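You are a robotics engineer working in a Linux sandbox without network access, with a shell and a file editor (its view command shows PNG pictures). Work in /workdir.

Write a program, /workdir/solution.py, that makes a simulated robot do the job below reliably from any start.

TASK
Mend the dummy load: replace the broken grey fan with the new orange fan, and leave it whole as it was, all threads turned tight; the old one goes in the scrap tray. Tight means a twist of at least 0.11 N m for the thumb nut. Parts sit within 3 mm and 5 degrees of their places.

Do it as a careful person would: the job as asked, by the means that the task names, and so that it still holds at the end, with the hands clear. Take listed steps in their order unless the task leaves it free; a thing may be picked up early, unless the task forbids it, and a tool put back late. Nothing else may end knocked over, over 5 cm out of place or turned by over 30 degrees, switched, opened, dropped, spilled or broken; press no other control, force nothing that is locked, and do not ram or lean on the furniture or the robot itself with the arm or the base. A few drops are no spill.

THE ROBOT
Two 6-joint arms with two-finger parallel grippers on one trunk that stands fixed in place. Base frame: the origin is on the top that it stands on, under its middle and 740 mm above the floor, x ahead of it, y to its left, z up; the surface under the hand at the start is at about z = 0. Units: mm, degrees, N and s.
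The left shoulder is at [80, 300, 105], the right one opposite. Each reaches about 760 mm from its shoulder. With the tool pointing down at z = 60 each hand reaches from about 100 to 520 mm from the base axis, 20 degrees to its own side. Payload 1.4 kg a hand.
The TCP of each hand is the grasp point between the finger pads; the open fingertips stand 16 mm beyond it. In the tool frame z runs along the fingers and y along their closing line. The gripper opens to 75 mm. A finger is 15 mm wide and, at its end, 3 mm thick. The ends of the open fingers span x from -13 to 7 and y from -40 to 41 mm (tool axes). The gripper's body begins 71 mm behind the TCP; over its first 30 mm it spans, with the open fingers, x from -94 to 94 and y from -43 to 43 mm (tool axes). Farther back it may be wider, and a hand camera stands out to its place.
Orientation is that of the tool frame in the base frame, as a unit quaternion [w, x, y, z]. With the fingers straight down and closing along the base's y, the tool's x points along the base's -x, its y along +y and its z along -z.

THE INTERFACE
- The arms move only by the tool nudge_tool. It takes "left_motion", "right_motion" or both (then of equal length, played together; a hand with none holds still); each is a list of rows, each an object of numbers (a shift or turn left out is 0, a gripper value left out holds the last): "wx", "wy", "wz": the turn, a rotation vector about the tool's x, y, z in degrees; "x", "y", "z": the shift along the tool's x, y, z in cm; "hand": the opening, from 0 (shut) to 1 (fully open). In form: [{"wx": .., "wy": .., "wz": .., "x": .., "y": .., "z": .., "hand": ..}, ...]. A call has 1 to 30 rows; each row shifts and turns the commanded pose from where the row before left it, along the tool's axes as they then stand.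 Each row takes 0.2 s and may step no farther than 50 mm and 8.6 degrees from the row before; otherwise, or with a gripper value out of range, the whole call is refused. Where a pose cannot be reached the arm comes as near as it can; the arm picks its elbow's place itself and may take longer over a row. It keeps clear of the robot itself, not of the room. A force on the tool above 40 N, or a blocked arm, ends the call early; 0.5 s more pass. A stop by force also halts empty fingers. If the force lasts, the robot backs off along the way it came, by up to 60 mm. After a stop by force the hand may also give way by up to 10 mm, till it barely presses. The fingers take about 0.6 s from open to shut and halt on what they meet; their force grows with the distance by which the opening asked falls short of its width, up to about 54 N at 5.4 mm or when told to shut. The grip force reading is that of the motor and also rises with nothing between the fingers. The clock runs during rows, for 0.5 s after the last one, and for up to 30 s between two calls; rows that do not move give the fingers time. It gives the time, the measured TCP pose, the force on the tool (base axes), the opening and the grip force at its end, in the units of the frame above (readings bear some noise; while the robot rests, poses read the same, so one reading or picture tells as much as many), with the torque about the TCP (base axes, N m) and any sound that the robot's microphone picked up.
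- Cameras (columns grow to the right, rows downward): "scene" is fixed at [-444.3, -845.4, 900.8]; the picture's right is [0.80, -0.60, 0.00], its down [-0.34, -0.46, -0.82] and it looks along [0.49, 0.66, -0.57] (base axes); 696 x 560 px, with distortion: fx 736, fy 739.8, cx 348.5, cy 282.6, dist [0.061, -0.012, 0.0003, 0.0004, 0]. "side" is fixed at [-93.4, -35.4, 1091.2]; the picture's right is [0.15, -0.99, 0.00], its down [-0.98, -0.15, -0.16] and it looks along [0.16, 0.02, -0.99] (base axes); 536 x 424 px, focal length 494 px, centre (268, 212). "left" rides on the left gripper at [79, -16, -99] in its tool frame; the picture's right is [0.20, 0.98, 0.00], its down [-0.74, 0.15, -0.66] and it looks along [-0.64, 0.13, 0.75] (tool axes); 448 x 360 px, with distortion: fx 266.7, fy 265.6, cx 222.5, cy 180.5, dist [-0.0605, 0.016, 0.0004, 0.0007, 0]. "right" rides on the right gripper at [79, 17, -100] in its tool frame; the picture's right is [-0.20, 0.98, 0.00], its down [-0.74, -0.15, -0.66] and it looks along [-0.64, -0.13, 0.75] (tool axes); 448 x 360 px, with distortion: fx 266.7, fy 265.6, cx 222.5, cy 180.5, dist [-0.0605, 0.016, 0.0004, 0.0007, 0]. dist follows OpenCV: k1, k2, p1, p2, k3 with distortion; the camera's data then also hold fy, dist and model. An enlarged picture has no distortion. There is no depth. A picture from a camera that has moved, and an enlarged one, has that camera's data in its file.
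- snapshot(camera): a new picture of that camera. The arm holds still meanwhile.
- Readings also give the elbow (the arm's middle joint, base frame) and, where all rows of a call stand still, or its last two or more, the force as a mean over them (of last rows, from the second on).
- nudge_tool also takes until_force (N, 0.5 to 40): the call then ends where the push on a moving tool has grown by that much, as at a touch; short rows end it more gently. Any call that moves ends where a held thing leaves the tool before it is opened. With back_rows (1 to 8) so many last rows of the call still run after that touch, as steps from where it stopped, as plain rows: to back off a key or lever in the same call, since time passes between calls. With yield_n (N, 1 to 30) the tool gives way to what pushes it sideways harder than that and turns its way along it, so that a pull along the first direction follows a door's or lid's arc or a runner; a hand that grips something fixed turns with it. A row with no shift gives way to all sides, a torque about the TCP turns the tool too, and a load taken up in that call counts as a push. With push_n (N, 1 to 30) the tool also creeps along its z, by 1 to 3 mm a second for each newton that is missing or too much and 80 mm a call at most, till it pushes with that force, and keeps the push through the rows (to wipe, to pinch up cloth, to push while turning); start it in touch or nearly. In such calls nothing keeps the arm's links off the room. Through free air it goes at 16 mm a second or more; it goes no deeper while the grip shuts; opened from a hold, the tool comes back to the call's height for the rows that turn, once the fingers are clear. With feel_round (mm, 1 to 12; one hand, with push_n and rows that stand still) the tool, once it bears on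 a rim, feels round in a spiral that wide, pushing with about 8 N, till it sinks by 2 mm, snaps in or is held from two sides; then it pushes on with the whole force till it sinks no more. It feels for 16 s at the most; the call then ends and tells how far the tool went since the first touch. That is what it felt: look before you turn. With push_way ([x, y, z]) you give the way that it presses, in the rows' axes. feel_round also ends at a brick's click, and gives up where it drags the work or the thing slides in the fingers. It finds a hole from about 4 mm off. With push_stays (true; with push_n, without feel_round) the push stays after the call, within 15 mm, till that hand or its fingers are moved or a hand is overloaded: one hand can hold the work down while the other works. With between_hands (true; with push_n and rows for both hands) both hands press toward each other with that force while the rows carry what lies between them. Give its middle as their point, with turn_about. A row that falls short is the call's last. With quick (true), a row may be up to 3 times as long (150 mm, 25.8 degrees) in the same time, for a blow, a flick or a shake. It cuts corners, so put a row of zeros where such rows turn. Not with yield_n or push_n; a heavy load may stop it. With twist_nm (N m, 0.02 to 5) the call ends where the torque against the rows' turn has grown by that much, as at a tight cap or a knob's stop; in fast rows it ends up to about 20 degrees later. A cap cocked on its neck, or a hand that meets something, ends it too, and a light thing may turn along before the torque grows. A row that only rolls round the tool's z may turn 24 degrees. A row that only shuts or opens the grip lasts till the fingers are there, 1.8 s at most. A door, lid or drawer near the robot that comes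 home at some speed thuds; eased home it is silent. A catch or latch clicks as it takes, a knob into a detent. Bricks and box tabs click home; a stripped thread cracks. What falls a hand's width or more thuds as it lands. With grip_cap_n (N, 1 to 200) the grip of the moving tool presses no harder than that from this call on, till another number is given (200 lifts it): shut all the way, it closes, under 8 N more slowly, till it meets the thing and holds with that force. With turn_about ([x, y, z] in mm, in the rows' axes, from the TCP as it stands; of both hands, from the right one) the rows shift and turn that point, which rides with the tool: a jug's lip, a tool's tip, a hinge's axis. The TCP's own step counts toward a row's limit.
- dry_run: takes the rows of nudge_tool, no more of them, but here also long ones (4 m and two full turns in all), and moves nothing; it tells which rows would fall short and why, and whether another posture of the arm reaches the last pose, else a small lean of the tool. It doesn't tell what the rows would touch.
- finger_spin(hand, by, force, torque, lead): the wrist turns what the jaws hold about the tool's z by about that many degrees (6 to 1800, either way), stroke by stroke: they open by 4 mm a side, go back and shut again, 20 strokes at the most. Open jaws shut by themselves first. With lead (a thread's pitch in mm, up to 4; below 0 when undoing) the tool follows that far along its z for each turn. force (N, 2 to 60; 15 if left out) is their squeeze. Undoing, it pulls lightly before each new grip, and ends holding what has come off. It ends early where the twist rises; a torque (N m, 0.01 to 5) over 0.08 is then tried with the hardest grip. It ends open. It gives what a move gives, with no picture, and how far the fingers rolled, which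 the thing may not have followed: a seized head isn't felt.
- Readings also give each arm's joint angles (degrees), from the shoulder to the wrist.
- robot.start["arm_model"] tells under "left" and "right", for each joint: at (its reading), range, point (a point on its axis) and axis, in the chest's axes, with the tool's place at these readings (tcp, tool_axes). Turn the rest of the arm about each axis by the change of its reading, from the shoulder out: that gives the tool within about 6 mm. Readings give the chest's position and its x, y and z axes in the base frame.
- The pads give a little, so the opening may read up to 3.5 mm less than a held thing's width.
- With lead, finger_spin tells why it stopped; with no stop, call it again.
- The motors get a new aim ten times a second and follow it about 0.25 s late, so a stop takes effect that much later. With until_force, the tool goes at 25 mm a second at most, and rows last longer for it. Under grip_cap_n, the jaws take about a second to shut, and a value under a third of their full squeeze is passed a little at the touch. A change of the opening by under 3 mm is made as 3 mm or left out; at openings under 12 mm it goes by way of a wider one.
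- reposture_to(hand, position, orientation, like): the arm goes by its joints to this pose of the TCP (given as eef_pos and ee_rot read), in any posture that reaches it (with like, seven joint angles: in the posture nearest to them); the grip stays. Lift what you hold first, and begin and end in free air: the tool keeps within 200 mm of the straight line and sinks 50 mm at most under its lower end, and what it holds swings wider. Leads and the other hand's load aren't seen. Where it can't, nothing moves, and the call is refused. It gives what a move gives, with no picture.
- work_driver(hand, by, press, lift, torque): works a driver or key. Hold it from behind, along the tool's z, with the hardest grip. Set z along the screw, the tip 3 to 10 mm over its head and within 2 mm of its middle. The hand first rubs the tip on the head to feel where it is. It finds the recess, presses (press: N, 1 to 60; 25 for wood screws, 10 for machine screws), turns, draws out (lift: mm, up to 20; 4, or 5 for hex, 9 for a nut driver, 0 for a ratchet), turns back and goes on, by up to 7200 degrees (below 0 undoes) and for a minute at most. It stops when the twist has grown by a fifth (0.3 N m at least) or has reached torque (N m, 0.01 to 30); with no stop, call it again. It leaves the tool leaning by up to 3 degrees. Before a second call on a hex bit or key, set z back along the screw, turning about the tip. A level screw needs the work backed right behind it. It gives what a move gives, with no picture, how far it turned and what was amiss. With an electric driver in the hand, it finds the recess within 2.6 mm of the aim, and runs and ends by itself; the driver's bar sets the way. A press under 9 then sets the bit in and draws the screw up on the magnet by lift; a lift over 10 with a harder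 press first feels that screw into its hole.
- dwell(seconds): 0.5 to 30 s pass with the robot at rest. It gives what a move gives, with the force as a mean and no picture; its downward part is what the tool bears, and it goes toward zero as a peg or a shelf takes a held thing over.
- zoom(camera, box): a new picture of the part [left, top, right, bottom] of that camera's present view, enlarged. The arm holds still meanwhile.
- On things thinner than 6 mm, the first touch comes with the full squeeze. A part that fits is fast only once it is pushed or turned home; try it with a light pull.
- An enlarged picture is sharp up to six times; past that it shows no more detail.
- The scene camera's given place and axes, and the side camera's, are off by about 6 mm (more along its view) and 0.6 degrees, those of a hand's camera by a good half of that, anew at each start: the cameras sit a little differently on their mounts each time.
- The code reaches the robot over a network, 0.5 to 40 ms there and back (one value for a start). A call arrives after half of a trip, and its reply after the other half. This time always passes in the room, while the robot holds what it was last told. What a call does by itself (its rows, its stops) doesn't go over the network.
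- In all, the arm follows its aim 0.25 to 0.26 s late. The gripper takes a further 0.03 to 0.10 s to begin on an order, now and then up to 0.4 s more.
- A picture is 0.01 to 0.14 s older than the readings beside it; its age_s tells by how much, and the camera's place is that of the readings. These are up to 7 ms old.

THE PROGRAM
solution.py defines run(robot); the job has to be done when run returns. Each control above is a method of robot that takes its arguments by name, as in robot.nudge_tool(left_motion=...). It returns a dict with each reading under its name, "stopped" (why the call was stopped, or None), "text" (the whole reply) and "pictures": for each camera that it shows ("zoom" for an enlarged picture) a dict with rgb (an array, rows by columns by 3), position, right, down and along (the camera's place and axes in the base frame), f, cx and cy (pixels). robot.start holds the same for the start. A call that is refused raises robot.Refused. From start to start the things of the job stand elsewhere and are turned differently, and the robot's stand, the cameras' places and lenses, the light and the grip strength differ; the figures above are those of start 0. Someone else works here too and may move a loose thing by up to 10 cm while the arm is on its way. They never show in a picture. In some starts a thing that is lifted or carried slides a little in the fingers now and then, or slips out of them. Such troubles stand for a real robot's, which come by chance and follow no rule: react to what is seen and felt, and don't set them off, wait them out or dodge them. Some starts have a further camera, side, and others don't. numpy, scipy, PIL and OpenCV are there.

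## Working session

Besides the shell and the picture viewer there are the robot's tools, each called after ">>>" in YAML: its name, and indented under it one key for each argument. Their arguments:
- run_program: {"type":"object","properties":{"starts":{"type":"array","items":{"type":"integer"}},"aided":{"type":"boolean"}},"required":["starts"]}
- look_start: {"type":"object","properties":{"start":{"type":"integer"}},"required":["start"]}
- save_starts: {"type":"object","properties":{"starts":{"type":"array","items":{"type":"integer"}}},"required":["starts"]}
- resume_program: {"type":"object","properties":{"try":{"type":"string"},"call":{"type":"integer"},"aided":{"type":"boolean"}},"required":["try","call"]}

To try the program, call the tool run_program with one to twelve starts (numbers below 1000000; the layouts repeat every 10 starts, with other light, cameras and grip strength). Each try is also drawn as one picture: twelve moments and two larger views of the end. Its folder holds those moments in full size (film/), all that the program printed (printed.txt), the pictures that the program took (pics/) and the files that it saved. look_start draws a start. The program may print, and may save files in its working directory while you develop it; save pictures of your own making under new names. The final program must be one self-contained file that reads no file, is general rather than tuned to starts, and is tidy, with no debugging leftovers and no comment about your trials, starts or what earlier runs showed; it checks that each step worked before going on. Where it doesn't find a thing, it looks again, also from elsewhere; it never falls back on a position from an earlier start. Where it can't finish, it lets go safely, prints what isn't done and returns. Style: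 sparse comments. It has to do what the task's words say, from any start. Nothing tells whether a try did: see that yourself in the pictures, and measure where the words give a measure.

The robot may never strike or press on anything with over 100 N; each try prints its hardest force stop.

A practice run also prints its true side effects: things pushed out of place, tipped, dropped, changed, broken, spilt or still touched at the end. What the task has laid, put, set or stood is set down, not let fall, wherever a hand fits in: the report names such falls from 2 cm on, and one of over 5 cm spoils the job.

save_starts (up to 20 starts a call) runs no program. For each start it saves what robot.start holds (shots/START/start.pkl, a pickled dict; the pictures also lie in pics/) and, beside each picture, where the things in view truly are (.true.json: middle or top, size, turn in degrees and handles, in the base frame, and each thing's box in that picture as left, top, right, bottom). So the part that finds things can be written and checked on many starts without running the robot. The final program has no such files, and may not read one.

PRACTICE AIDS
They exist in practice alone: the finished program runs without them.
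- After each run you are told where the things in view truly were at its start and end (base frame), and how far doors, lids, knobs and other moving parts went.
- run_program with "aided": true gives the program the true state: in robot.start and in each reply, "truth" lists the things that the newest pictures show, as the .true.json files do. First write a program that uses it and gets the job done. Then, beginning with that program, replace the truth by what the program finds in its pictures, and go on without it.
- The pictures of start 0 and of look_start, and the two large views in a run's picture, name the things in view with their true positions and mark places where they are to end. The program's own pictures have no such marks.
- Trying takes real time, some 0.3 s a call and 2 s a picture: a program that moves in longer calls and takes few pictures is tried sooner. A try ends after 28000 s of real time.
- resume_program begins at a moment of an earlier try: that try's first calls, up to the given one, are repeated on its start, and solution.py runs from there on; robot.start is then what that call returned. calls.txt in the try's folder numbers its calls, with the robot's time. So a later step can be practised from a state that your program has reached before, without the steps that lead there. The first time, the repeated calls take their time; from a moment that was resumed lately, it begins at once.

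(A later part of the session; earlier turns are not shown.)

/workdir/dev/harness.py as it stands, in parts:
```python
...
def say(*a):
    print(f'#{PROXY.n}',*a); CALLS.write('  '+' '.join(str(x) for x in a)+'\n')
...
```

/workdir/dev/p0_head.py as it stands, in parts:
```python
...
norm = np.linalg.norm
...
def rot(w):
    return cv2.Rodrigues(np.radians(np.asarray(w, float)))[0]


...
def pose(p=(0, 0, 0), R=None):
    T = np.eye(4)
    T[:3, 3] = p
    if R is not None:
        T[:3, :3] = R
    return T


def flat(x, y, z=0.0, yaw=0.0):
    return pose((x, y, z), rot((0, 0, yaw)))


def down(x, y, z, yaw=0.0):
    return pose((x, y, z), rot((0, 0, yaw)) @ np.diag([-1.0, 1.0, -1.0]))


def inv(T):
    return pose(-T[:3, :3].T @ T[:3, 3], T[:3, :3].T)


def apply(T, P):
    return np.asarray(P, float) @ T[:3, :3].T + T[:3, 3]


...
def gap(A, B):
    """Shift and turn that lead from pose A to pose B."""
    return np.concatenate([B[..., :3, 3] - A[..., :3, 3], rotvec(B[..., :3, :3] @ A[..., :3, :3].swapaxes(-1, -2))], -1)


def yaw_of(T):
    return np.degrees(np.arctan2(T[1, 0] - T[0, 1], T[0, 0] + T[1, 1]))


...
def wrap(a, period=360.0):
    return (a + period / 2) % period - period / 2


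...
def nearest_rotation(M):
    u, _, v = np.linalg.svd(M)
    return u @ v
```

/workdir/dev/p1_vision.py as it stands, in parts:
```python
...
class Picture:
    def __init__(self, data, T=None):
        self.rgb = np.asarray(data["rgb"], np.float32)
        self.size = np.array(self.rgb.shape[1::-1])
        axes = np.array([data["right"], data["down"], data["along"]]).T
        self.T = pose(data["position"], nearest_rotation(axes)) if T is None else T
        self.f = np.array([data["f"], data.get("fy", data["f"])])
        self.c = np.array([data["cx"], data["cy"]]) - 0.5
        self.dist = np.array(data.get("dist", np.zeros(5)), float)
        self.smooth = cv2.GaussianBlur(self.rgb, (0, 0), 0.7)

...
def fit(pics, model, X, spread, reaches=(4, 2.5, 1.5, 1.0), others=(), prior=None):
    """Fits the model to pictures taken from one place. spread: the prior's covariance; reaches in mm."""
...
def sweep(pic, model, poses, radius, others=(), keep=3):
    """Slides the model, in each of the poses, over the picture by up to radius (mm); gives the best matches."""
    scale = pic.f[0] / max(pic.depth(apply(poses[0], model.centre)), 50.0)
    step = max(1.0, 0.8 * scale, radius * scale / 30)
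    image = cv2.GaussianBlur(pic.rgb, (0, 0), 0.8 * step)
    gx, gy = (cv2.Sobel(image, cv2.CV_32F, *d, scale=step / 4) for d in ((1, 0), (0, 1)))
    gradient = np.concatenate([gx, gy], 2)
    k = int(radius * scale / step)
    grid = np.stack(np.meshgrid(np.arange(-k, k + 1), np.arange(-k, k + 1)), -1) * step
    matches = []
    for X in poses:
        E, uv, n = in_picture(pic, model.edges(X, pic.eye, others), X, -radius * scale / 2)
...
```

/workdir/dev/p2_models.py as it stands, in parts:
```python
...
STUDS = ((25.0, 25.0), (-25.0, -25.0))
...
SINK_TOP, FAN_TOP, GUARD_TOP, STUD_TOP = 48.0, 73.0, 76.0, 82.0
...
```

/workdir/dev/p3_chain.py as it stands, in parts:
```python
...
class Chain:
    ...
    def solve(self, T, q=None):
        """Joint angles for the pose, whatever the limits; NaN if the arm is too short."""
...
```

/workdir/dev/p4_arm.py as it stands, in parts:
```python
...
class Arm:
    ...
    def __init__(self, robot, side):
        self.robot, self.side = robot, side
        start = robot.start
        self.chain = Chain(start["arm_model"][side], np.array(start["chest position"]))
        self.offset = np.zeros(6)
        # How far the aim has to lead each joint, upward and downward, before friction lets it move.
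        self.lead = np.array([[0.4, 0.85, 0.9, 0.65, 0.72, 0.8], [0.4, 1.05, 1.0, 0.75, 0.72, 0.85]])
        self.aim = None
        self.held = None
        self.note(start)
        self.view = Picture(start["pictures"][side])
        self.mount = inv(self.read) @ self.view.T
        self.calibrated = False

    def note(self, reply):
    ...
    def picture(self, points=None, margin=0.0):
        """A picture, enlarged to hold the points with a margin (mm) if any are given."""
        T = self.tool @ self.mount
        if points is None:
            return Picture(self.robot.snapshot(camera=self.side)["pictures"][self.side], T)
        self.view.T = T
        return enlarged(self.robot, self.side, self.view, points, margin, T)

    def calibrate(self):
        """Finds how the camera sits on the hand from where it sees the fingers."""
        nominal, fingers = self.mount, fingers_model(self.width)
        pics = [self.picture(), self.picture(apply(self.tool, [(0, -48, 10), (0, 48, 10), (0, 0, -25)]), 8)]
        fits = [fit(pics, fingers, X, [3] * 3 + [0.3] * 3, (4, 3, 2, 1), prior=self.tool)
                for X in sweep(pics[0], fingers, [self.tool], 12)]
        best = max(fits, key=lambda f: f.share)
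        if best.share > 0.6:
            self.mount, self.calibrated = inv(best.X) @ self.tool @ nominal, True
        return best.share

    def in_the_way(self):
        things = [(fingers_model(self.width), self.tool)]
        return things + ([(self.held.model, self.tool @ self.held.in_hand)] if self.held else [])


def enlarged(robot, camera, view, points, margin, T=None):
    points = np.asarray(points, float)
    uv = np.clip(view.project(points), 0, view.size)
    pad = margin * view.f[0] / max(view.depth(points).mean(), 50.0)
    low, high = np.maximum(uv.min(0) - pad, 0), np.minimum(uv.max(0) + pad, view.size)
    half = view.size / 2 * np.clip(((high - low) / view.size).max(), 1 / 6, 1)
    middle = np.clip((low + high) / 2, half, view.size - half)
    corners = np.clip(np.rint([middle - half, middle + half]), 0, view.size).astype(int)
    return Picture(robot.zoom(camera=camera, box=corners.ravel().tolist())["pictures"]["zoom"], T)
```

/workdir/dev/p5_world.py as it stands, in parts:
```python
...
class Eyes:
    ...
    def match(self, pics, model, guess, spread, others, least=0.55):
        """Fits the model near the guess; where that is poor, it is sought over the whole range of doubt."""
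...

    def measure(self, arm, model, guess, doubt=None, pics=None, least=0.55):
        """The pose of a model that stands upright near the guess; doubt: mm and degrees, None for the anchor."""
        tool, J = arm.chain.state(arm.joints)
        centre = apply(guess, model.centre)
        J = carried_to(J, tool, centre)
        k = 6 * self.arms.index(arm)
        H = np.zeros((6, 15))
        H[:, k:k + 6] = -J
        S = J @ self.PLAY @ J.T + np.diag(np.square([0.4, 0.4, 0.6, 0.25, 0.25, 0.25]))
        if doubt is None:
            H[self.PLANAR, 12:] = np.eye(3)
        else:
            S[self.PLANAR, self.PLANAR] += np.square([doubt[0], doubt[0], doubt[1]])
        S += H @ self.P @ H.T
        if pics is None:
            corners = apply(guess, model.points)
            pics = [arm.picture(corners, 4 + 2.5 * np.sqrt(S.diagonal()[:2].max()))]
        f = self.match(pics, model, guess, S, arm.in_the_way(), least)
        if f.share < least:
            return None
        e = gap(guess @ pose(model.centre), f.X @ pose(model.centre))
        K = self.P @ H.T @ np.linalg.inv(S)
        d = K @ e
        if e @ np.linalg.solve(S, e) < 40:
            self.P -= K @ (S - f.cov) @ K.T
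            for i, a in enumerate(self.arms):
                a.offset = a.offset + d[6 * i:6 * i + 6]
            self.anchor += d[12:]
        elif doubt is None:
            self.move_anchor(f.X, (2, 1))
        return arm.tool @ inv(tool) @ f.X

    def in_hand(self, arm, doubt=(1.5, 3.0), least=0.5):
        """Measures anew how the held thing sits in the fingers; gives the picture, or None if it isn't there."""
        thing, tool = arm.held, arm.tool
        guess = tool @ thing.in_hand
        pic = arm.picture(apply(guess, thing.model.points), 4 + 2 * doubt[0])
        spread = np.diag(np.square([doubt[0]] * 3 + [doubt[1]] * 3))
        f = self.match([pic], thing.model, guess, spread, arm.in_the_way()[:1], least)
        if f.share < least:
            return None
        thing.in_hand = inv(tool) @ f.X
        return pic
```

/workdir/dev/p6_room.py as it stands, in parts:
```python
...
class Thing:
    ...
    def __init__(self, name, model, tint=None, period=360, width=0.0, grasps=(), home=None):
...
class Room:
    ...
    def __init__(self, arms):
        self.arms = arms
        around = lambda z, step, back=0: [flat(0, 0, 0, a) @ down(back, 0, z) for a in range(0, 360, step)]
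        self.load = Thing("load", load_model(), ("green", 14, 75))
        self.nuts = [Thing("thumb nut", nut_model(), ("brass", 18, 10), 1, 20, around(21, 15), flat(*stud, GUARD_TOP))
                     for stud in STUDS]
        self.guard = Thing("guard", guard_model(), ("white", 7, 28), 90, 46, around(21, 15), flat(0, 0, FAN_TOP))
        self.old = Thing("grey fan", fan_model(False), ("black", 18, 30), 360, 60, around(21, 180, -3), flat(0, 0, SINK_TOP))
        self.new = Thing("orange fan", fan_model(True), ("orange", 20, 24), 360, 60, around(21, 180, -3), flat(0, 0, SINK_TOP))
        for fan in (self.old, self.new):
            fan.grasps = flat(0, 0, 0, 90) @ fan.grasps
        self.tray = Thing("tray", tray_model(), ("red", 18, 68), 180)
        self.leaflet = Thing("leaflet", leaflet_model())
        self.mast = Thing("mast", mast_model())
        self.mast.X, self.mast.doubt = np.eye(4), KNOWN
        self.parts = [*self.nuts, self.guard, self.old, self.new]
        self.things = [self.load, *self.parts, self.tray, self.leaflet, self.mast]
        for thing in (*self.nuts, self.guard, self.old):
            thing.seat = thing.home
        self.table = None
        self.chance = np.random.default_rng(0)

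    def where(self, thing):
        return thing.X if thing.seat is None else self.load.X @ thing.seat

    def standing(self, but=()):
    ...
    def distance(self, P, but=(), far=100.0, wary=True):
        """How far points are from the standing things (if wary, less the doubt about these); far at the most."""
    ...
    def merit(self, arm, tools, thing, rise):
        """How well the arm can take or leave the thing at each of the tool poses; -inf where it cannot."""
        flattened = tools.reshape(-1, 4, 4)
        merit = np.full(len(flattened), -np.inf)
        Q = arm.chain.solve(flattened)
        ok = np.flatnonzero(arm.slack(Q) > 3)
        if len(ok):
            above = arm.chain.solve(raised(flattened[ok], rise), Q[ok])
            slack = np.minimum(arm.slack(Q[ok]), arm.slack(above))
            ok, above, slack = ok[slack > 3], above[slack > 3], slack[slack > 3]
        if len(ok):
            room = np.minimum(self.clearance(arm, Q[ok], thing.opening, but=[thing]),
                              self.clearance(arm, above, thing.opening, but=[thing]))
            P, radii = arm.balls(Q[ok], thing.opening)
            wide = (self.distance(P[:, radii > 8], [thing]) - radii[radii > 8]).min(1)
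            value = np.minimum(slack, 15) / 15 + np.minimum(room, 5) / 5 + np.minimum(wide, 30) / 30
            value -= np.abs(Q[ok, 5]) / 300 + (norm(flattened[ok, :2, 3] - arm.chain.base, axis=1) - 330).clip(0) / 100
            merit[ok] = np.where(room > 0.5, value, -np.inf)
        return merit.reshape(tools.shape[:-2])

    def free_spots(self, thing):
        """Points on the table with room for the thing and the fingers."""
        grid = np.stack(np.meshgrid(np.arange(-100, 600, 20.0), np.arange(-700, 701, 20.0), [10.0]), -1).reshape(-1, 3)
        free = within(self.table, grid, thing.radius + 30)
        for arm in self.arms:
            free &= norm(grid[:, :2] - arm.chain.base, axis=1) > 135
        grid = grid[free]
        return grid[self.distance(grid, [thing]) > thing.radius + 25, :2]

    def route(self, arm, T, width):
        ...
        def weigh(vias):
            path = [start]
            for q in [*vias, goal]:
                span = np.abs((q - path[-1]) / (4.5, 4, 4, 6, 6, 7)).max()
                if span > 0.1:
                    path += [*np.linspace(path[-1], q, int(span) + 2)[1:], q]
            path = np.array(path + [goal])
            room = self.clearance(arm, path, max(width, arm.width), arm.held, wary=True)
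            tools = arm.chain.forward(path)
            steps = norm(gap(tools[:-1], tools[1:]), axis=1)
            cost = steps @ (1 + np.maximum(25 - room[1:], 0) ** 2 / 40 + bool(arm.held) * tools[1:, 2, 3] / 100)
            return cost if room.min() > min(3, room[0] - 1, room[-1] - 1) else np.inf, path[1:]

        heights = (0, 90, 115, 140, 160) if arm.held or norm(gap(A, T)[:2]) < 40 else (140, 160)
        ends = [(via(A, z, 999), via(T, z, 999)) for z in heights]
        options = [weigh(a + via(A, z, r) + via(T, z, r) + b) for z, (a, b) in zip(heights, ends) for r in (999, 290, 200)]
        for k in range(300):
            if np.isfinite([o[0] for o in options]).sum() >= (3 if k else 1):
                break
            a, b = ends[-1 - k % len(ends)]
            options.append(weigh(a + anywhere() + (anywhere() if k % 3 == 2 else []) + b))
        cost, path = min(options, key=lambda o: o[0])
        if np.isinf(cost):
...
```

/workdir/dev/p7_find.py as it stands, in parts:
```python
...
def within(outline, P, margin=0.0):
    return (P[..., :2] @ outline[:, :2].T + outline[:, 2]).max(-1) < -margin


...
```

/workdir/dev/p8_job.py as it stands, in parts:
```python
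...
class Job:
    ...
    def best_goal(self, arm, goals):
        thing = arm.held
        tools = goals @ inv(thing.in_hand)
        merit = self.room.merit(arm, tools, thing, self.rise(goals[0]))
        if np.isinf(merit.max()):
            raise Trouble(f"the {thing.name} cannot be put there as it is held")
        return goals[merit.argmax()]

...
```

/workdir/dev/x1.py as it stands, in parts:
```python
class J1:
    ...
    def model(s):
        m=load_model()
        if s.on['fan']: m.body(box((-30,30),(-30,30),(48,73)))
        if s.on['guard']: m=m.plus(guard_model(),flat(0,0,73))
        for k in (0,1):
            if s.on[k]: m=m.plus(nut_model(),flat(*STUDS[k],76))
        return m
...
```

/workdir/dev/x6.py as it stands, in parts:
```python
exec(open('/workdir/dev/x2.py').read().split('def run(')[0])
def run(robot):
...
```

```bash
cd /workdir; python3 - <<'E'
def edit(p,*pairs):
    p='/workdir/dev/'+p; s=open(p).read()
    for a,b in pairs:
        assert s.count(a)==1,(p,s.count(a),a)
        s=s.replace(a,b)
    open(p,'w').write(s)
open('/workdir/dev/ed.py','w').write('''def edit(p,*pairs):
    p='/workdir/dev/'+p; s=open(p).read()
    for a,b in pairs:
        assert s.count(a)==1,(p,s.count(a),a)
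        s=s.replace(a,b)
    open(p,'w').write(s)
''')
edit('p1_vision.py',("radius * scale / 30)","radius * scale / 20)"))
edit('p4_arm.py',
("""        self.mount = inv(self.read) @ self.view.T
""","""        self.mount = self.given_mount = inv(self.read) @ self.view.T
"""),
('''        """A picture, enlarged to hold the points with a margin (mm) if any are given."""
        T = self.tool @ self.mount
        if points is None:
            return Picture(self.robot.snapshot(camera=self.side)["pictures"][self.side], T)
        self.view.T = T
        return enlarged(self.robot, self.side, self.view, points, margin, T)
''','''        """A picture taken at rest, enlarged to hold the points with a margin (mm) if any are given."""
        for _ in range(4):
            self.view.T = self.tool @ self.mount
            pic = photograph(self.robot, self.side, self.view, points, margin)
            if norm(gap(self.read @ self.given_mount, pic.T) / (0.6, 0.6, 0.6, 0.3, 0.3, 0.3)) < 1:
                break
            self.note(self.robot.dwell(seconds=0.5))
        pic.T = self.tool @ self.mount
        return pic
'''),
('''def enlarged(robot, camera, view, points, margin, T=None):
    points''','''def photograph(robot, camera, view, points=None, margin=0.0):
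    if points is None:
        return Picture(robot.snapshot(camera=camera)["pictures"][camera])
    points'''),
('''["pictures"]["zoom"], T)''','''["pictures"]["zoom"])'''),
('''        pics = [self.picture(), self.picture(apply(self.tool, [(0, -48, 10), (0, 48, 10), (0, 0, -25)]), 8)]
''','''        pics = [self.picture(), self.picture(apply(self.tool, [(0, -48, 10), (0, 48, 10), (0, 0, -25)]), 8)]
        pics[0].T = pics[1].T
'''))
edit('p1_vision.py',("def __init__(self, data, T=None):","def __init__(self, data):"),("nearest_rotation(axes)) if T is None else T","nearest_rotation(axes))"))
edit('p5_world.py',
('''    def measure(self, arm, model, guess, doubt=None, pics=None, least=0.55):
        """The pose of a model that stands upright near the guess; doubt: mm and degrees, None for the anchor."""
''','''    def measure(self, arm, model, guess, doubt=None, alike=(), least=0.55):
        """The pose of a model that stands near the guess; doubt: mm and degrees, None for the anchor.
        alike: turns that leave it looking nearly the same, and have to be ruled out."""
'''),
('''        if pics is None:
            corners = apply(guess, model.points)
            pics = [arm.picture(corners, 4 + 2.5 * np.sqrt(S.diagonal()[:2].max()))]
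        f = self.match(pics, model, guess, S, arm.in_the_way(), least)
        if f.share < least:
            return None
''','''        pics = [arm.picture(apply(guess, model.points), 4 + 2.5 * np.sqrt(S.diagonal()[:2].max()))]
        tool = arm.tool
        f = self.match(pics, model, guess, S, arm.in_the_way(), least)
        for turn, X in [(flat(0, 0, 0, a), f.X) for a in alike]:
            other = fit(pics, model, X @ turn, S, (3, 2, 1.5, 1), arm.in_the_way())
            say('alike', f.share, other.share)
            if other.share > f.share + 0.01:
                f, first = other, guess
        guess = min([guess @ flat(0, 0, 0, a) for a in (0, *alike)], key=lambda G: norm(gap(G, f.X)[3:]))
        if f.share < least:
            return None
'''.replace("f, first = other, guess","f = other")),
('''        if e @ np.linalg.solve(S, e) < 40:
''','''        if e @ np.linalg.solve(S, e) < 40 and (doubt or abs(wrap(yaw_of(guess) - self.anchor[2])) < 45):
'''),
('''        thing, tool = arm.held, arm.tool
        guess = tool @ thing.in_hand
        pic = arm.picture(apply(guess, thing.model.points), 4 + 2 * doubt[0])
''','''        thing = arm.held
        pic = arm.picture(apply(arm.tool @ thing.in_hand, thing.model.points), 4 + 2 * doubt[0])
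        tool = arm.tool
        guess = tool @ thing.in_hand
'''))
edit('p6_room.py',
('''        around = lambda z, step, back=0: [flat(0, 0, 0, a) @ down(back, 0, z) for a in range(0, 360, step)]
''','''        around = lambda yaws, back=0: [flat(0, 0, 0, a) @ down(back, 0, 21) @ pose(R=rot((0, tilt, 0)))
                                       for a in yaws for tilt in (0, 25, -25)]
'''),
("around(21, 15), flat(*stud, GUARD_TOP))\n                     for stud in STUDS]","around(range(0, 360, 30)),\n                           flat(*stud, GUARD_TOP)) for stud in STUDS]"),
("46, around(21, 15),","46, around(range(0, 360, 30)),"),
('''60, around(21, 180, -3), flat(0, 0, SINK_TOP))
        self.new''','''60, around((90, 270), -3), flat(0, 0, SINK_TOP))
        self.new'''),
('''60, around(21, 180, -3), flat(0, 0, SINK_TOP))
        for fan in (self.old, self.new):
            fan.grasps = flat(0, 0, 0, 90) @ fan.grasps
''','''60, around((90, 270), -3), flat(0, 0, SINK_TOP))
'''),
('''        self.table = None
''','''        self.leaflet.doubt = (25.0, 6.0)
        self.table = self.table_colour = None
'''),
('''        return thing.X if thing.seat is None else self.load.X @ thing.seat
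''','''        return thing.X if thing.seat is None else None if self.load.X is None else self.load.X @ thing.seat
'''),
('''            value -= np.abs(Q[ok, 5]) / 300 + (norm(flattened[ok, :2, 3] - arm.chain.base, axis=1) - 330).clip(0) / 100
''','''            value -= np.abs(Q[ok, 5]) / 300 + (norm(flattened[ok, :2, 3] - arm.chain.base, axis=1) - 330).clip(0) / 100
            value -= 6 * (1 + flattened[ok, 2, 2])
'''),
('''            cost = steps @ (1 + np.maximum(25 - room[1:], 0) ** 2 / 40 + bool(arm.held) * tools[1:, 2, 3] / 100)
''','''            beyond = ~within(self.table, tools[1:, :3, 3], 30)
            cost = steps @ (1 + (25 - room[1:]).clip(0) ** 2 / 40 + bool(arm.held) * tools[1:, 2, 3] / 100 + beyond)
'''),
('''        heights = (0, 90, 115, 140, 160) if arm.held or norm(gap(A, T)[:2]) < 40 else (140, 160)
''','''        low = (arm.held and self.load.X is not None) or norm(gap(A, T)[:2]) < 40
        heights = (0, 90, 115, 140, 160) if low else (140, 160)
'''),
('''    def free_spots(self, thing):
''','''    def floor(self, thing, point):
        """The height of what lies under a point."""
        column = np.c_[np.tile(point[:2], (210, 1)), np.arange(105, 0, -0.5)]
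        solid = self.distance(column, [thing, self.leaflet, self.mast], 5.0, False) < 0
        return column[solid.argmax(), 2] if solid.any() else 0.0

    def free_spots(self, thing):
'''))
E
grep -n "def route" -A12 dev/p6_room.py | head -30
```

```text
121:    def route(self, arm, T, width):
122-        """Joint angles that lead to the pose, round or over what is in the way."""
123-        A, base = arm.tool, arm.chain.base
124-        start, goal = arm.joints, arm.chain.solve(T)
125-        if arm.slack(goal) < 1:
126-            raise Trouble("a place is out of the arm's reach")
127-
128-        def via(T, height, reach):
129-            out = T[:2, 3] - base
130-            T = shifted(T, (*out * (min(reach / norm(out), 1) - 1), 0))
131-            Q = arm.chain.solve(np.array([raised(T, z) for z in np.linspace(max(height - T[2, 3], 0), 0, 6)]))
132-            return list(Q[arm.slack(Q) > 2][:1])
133-
```

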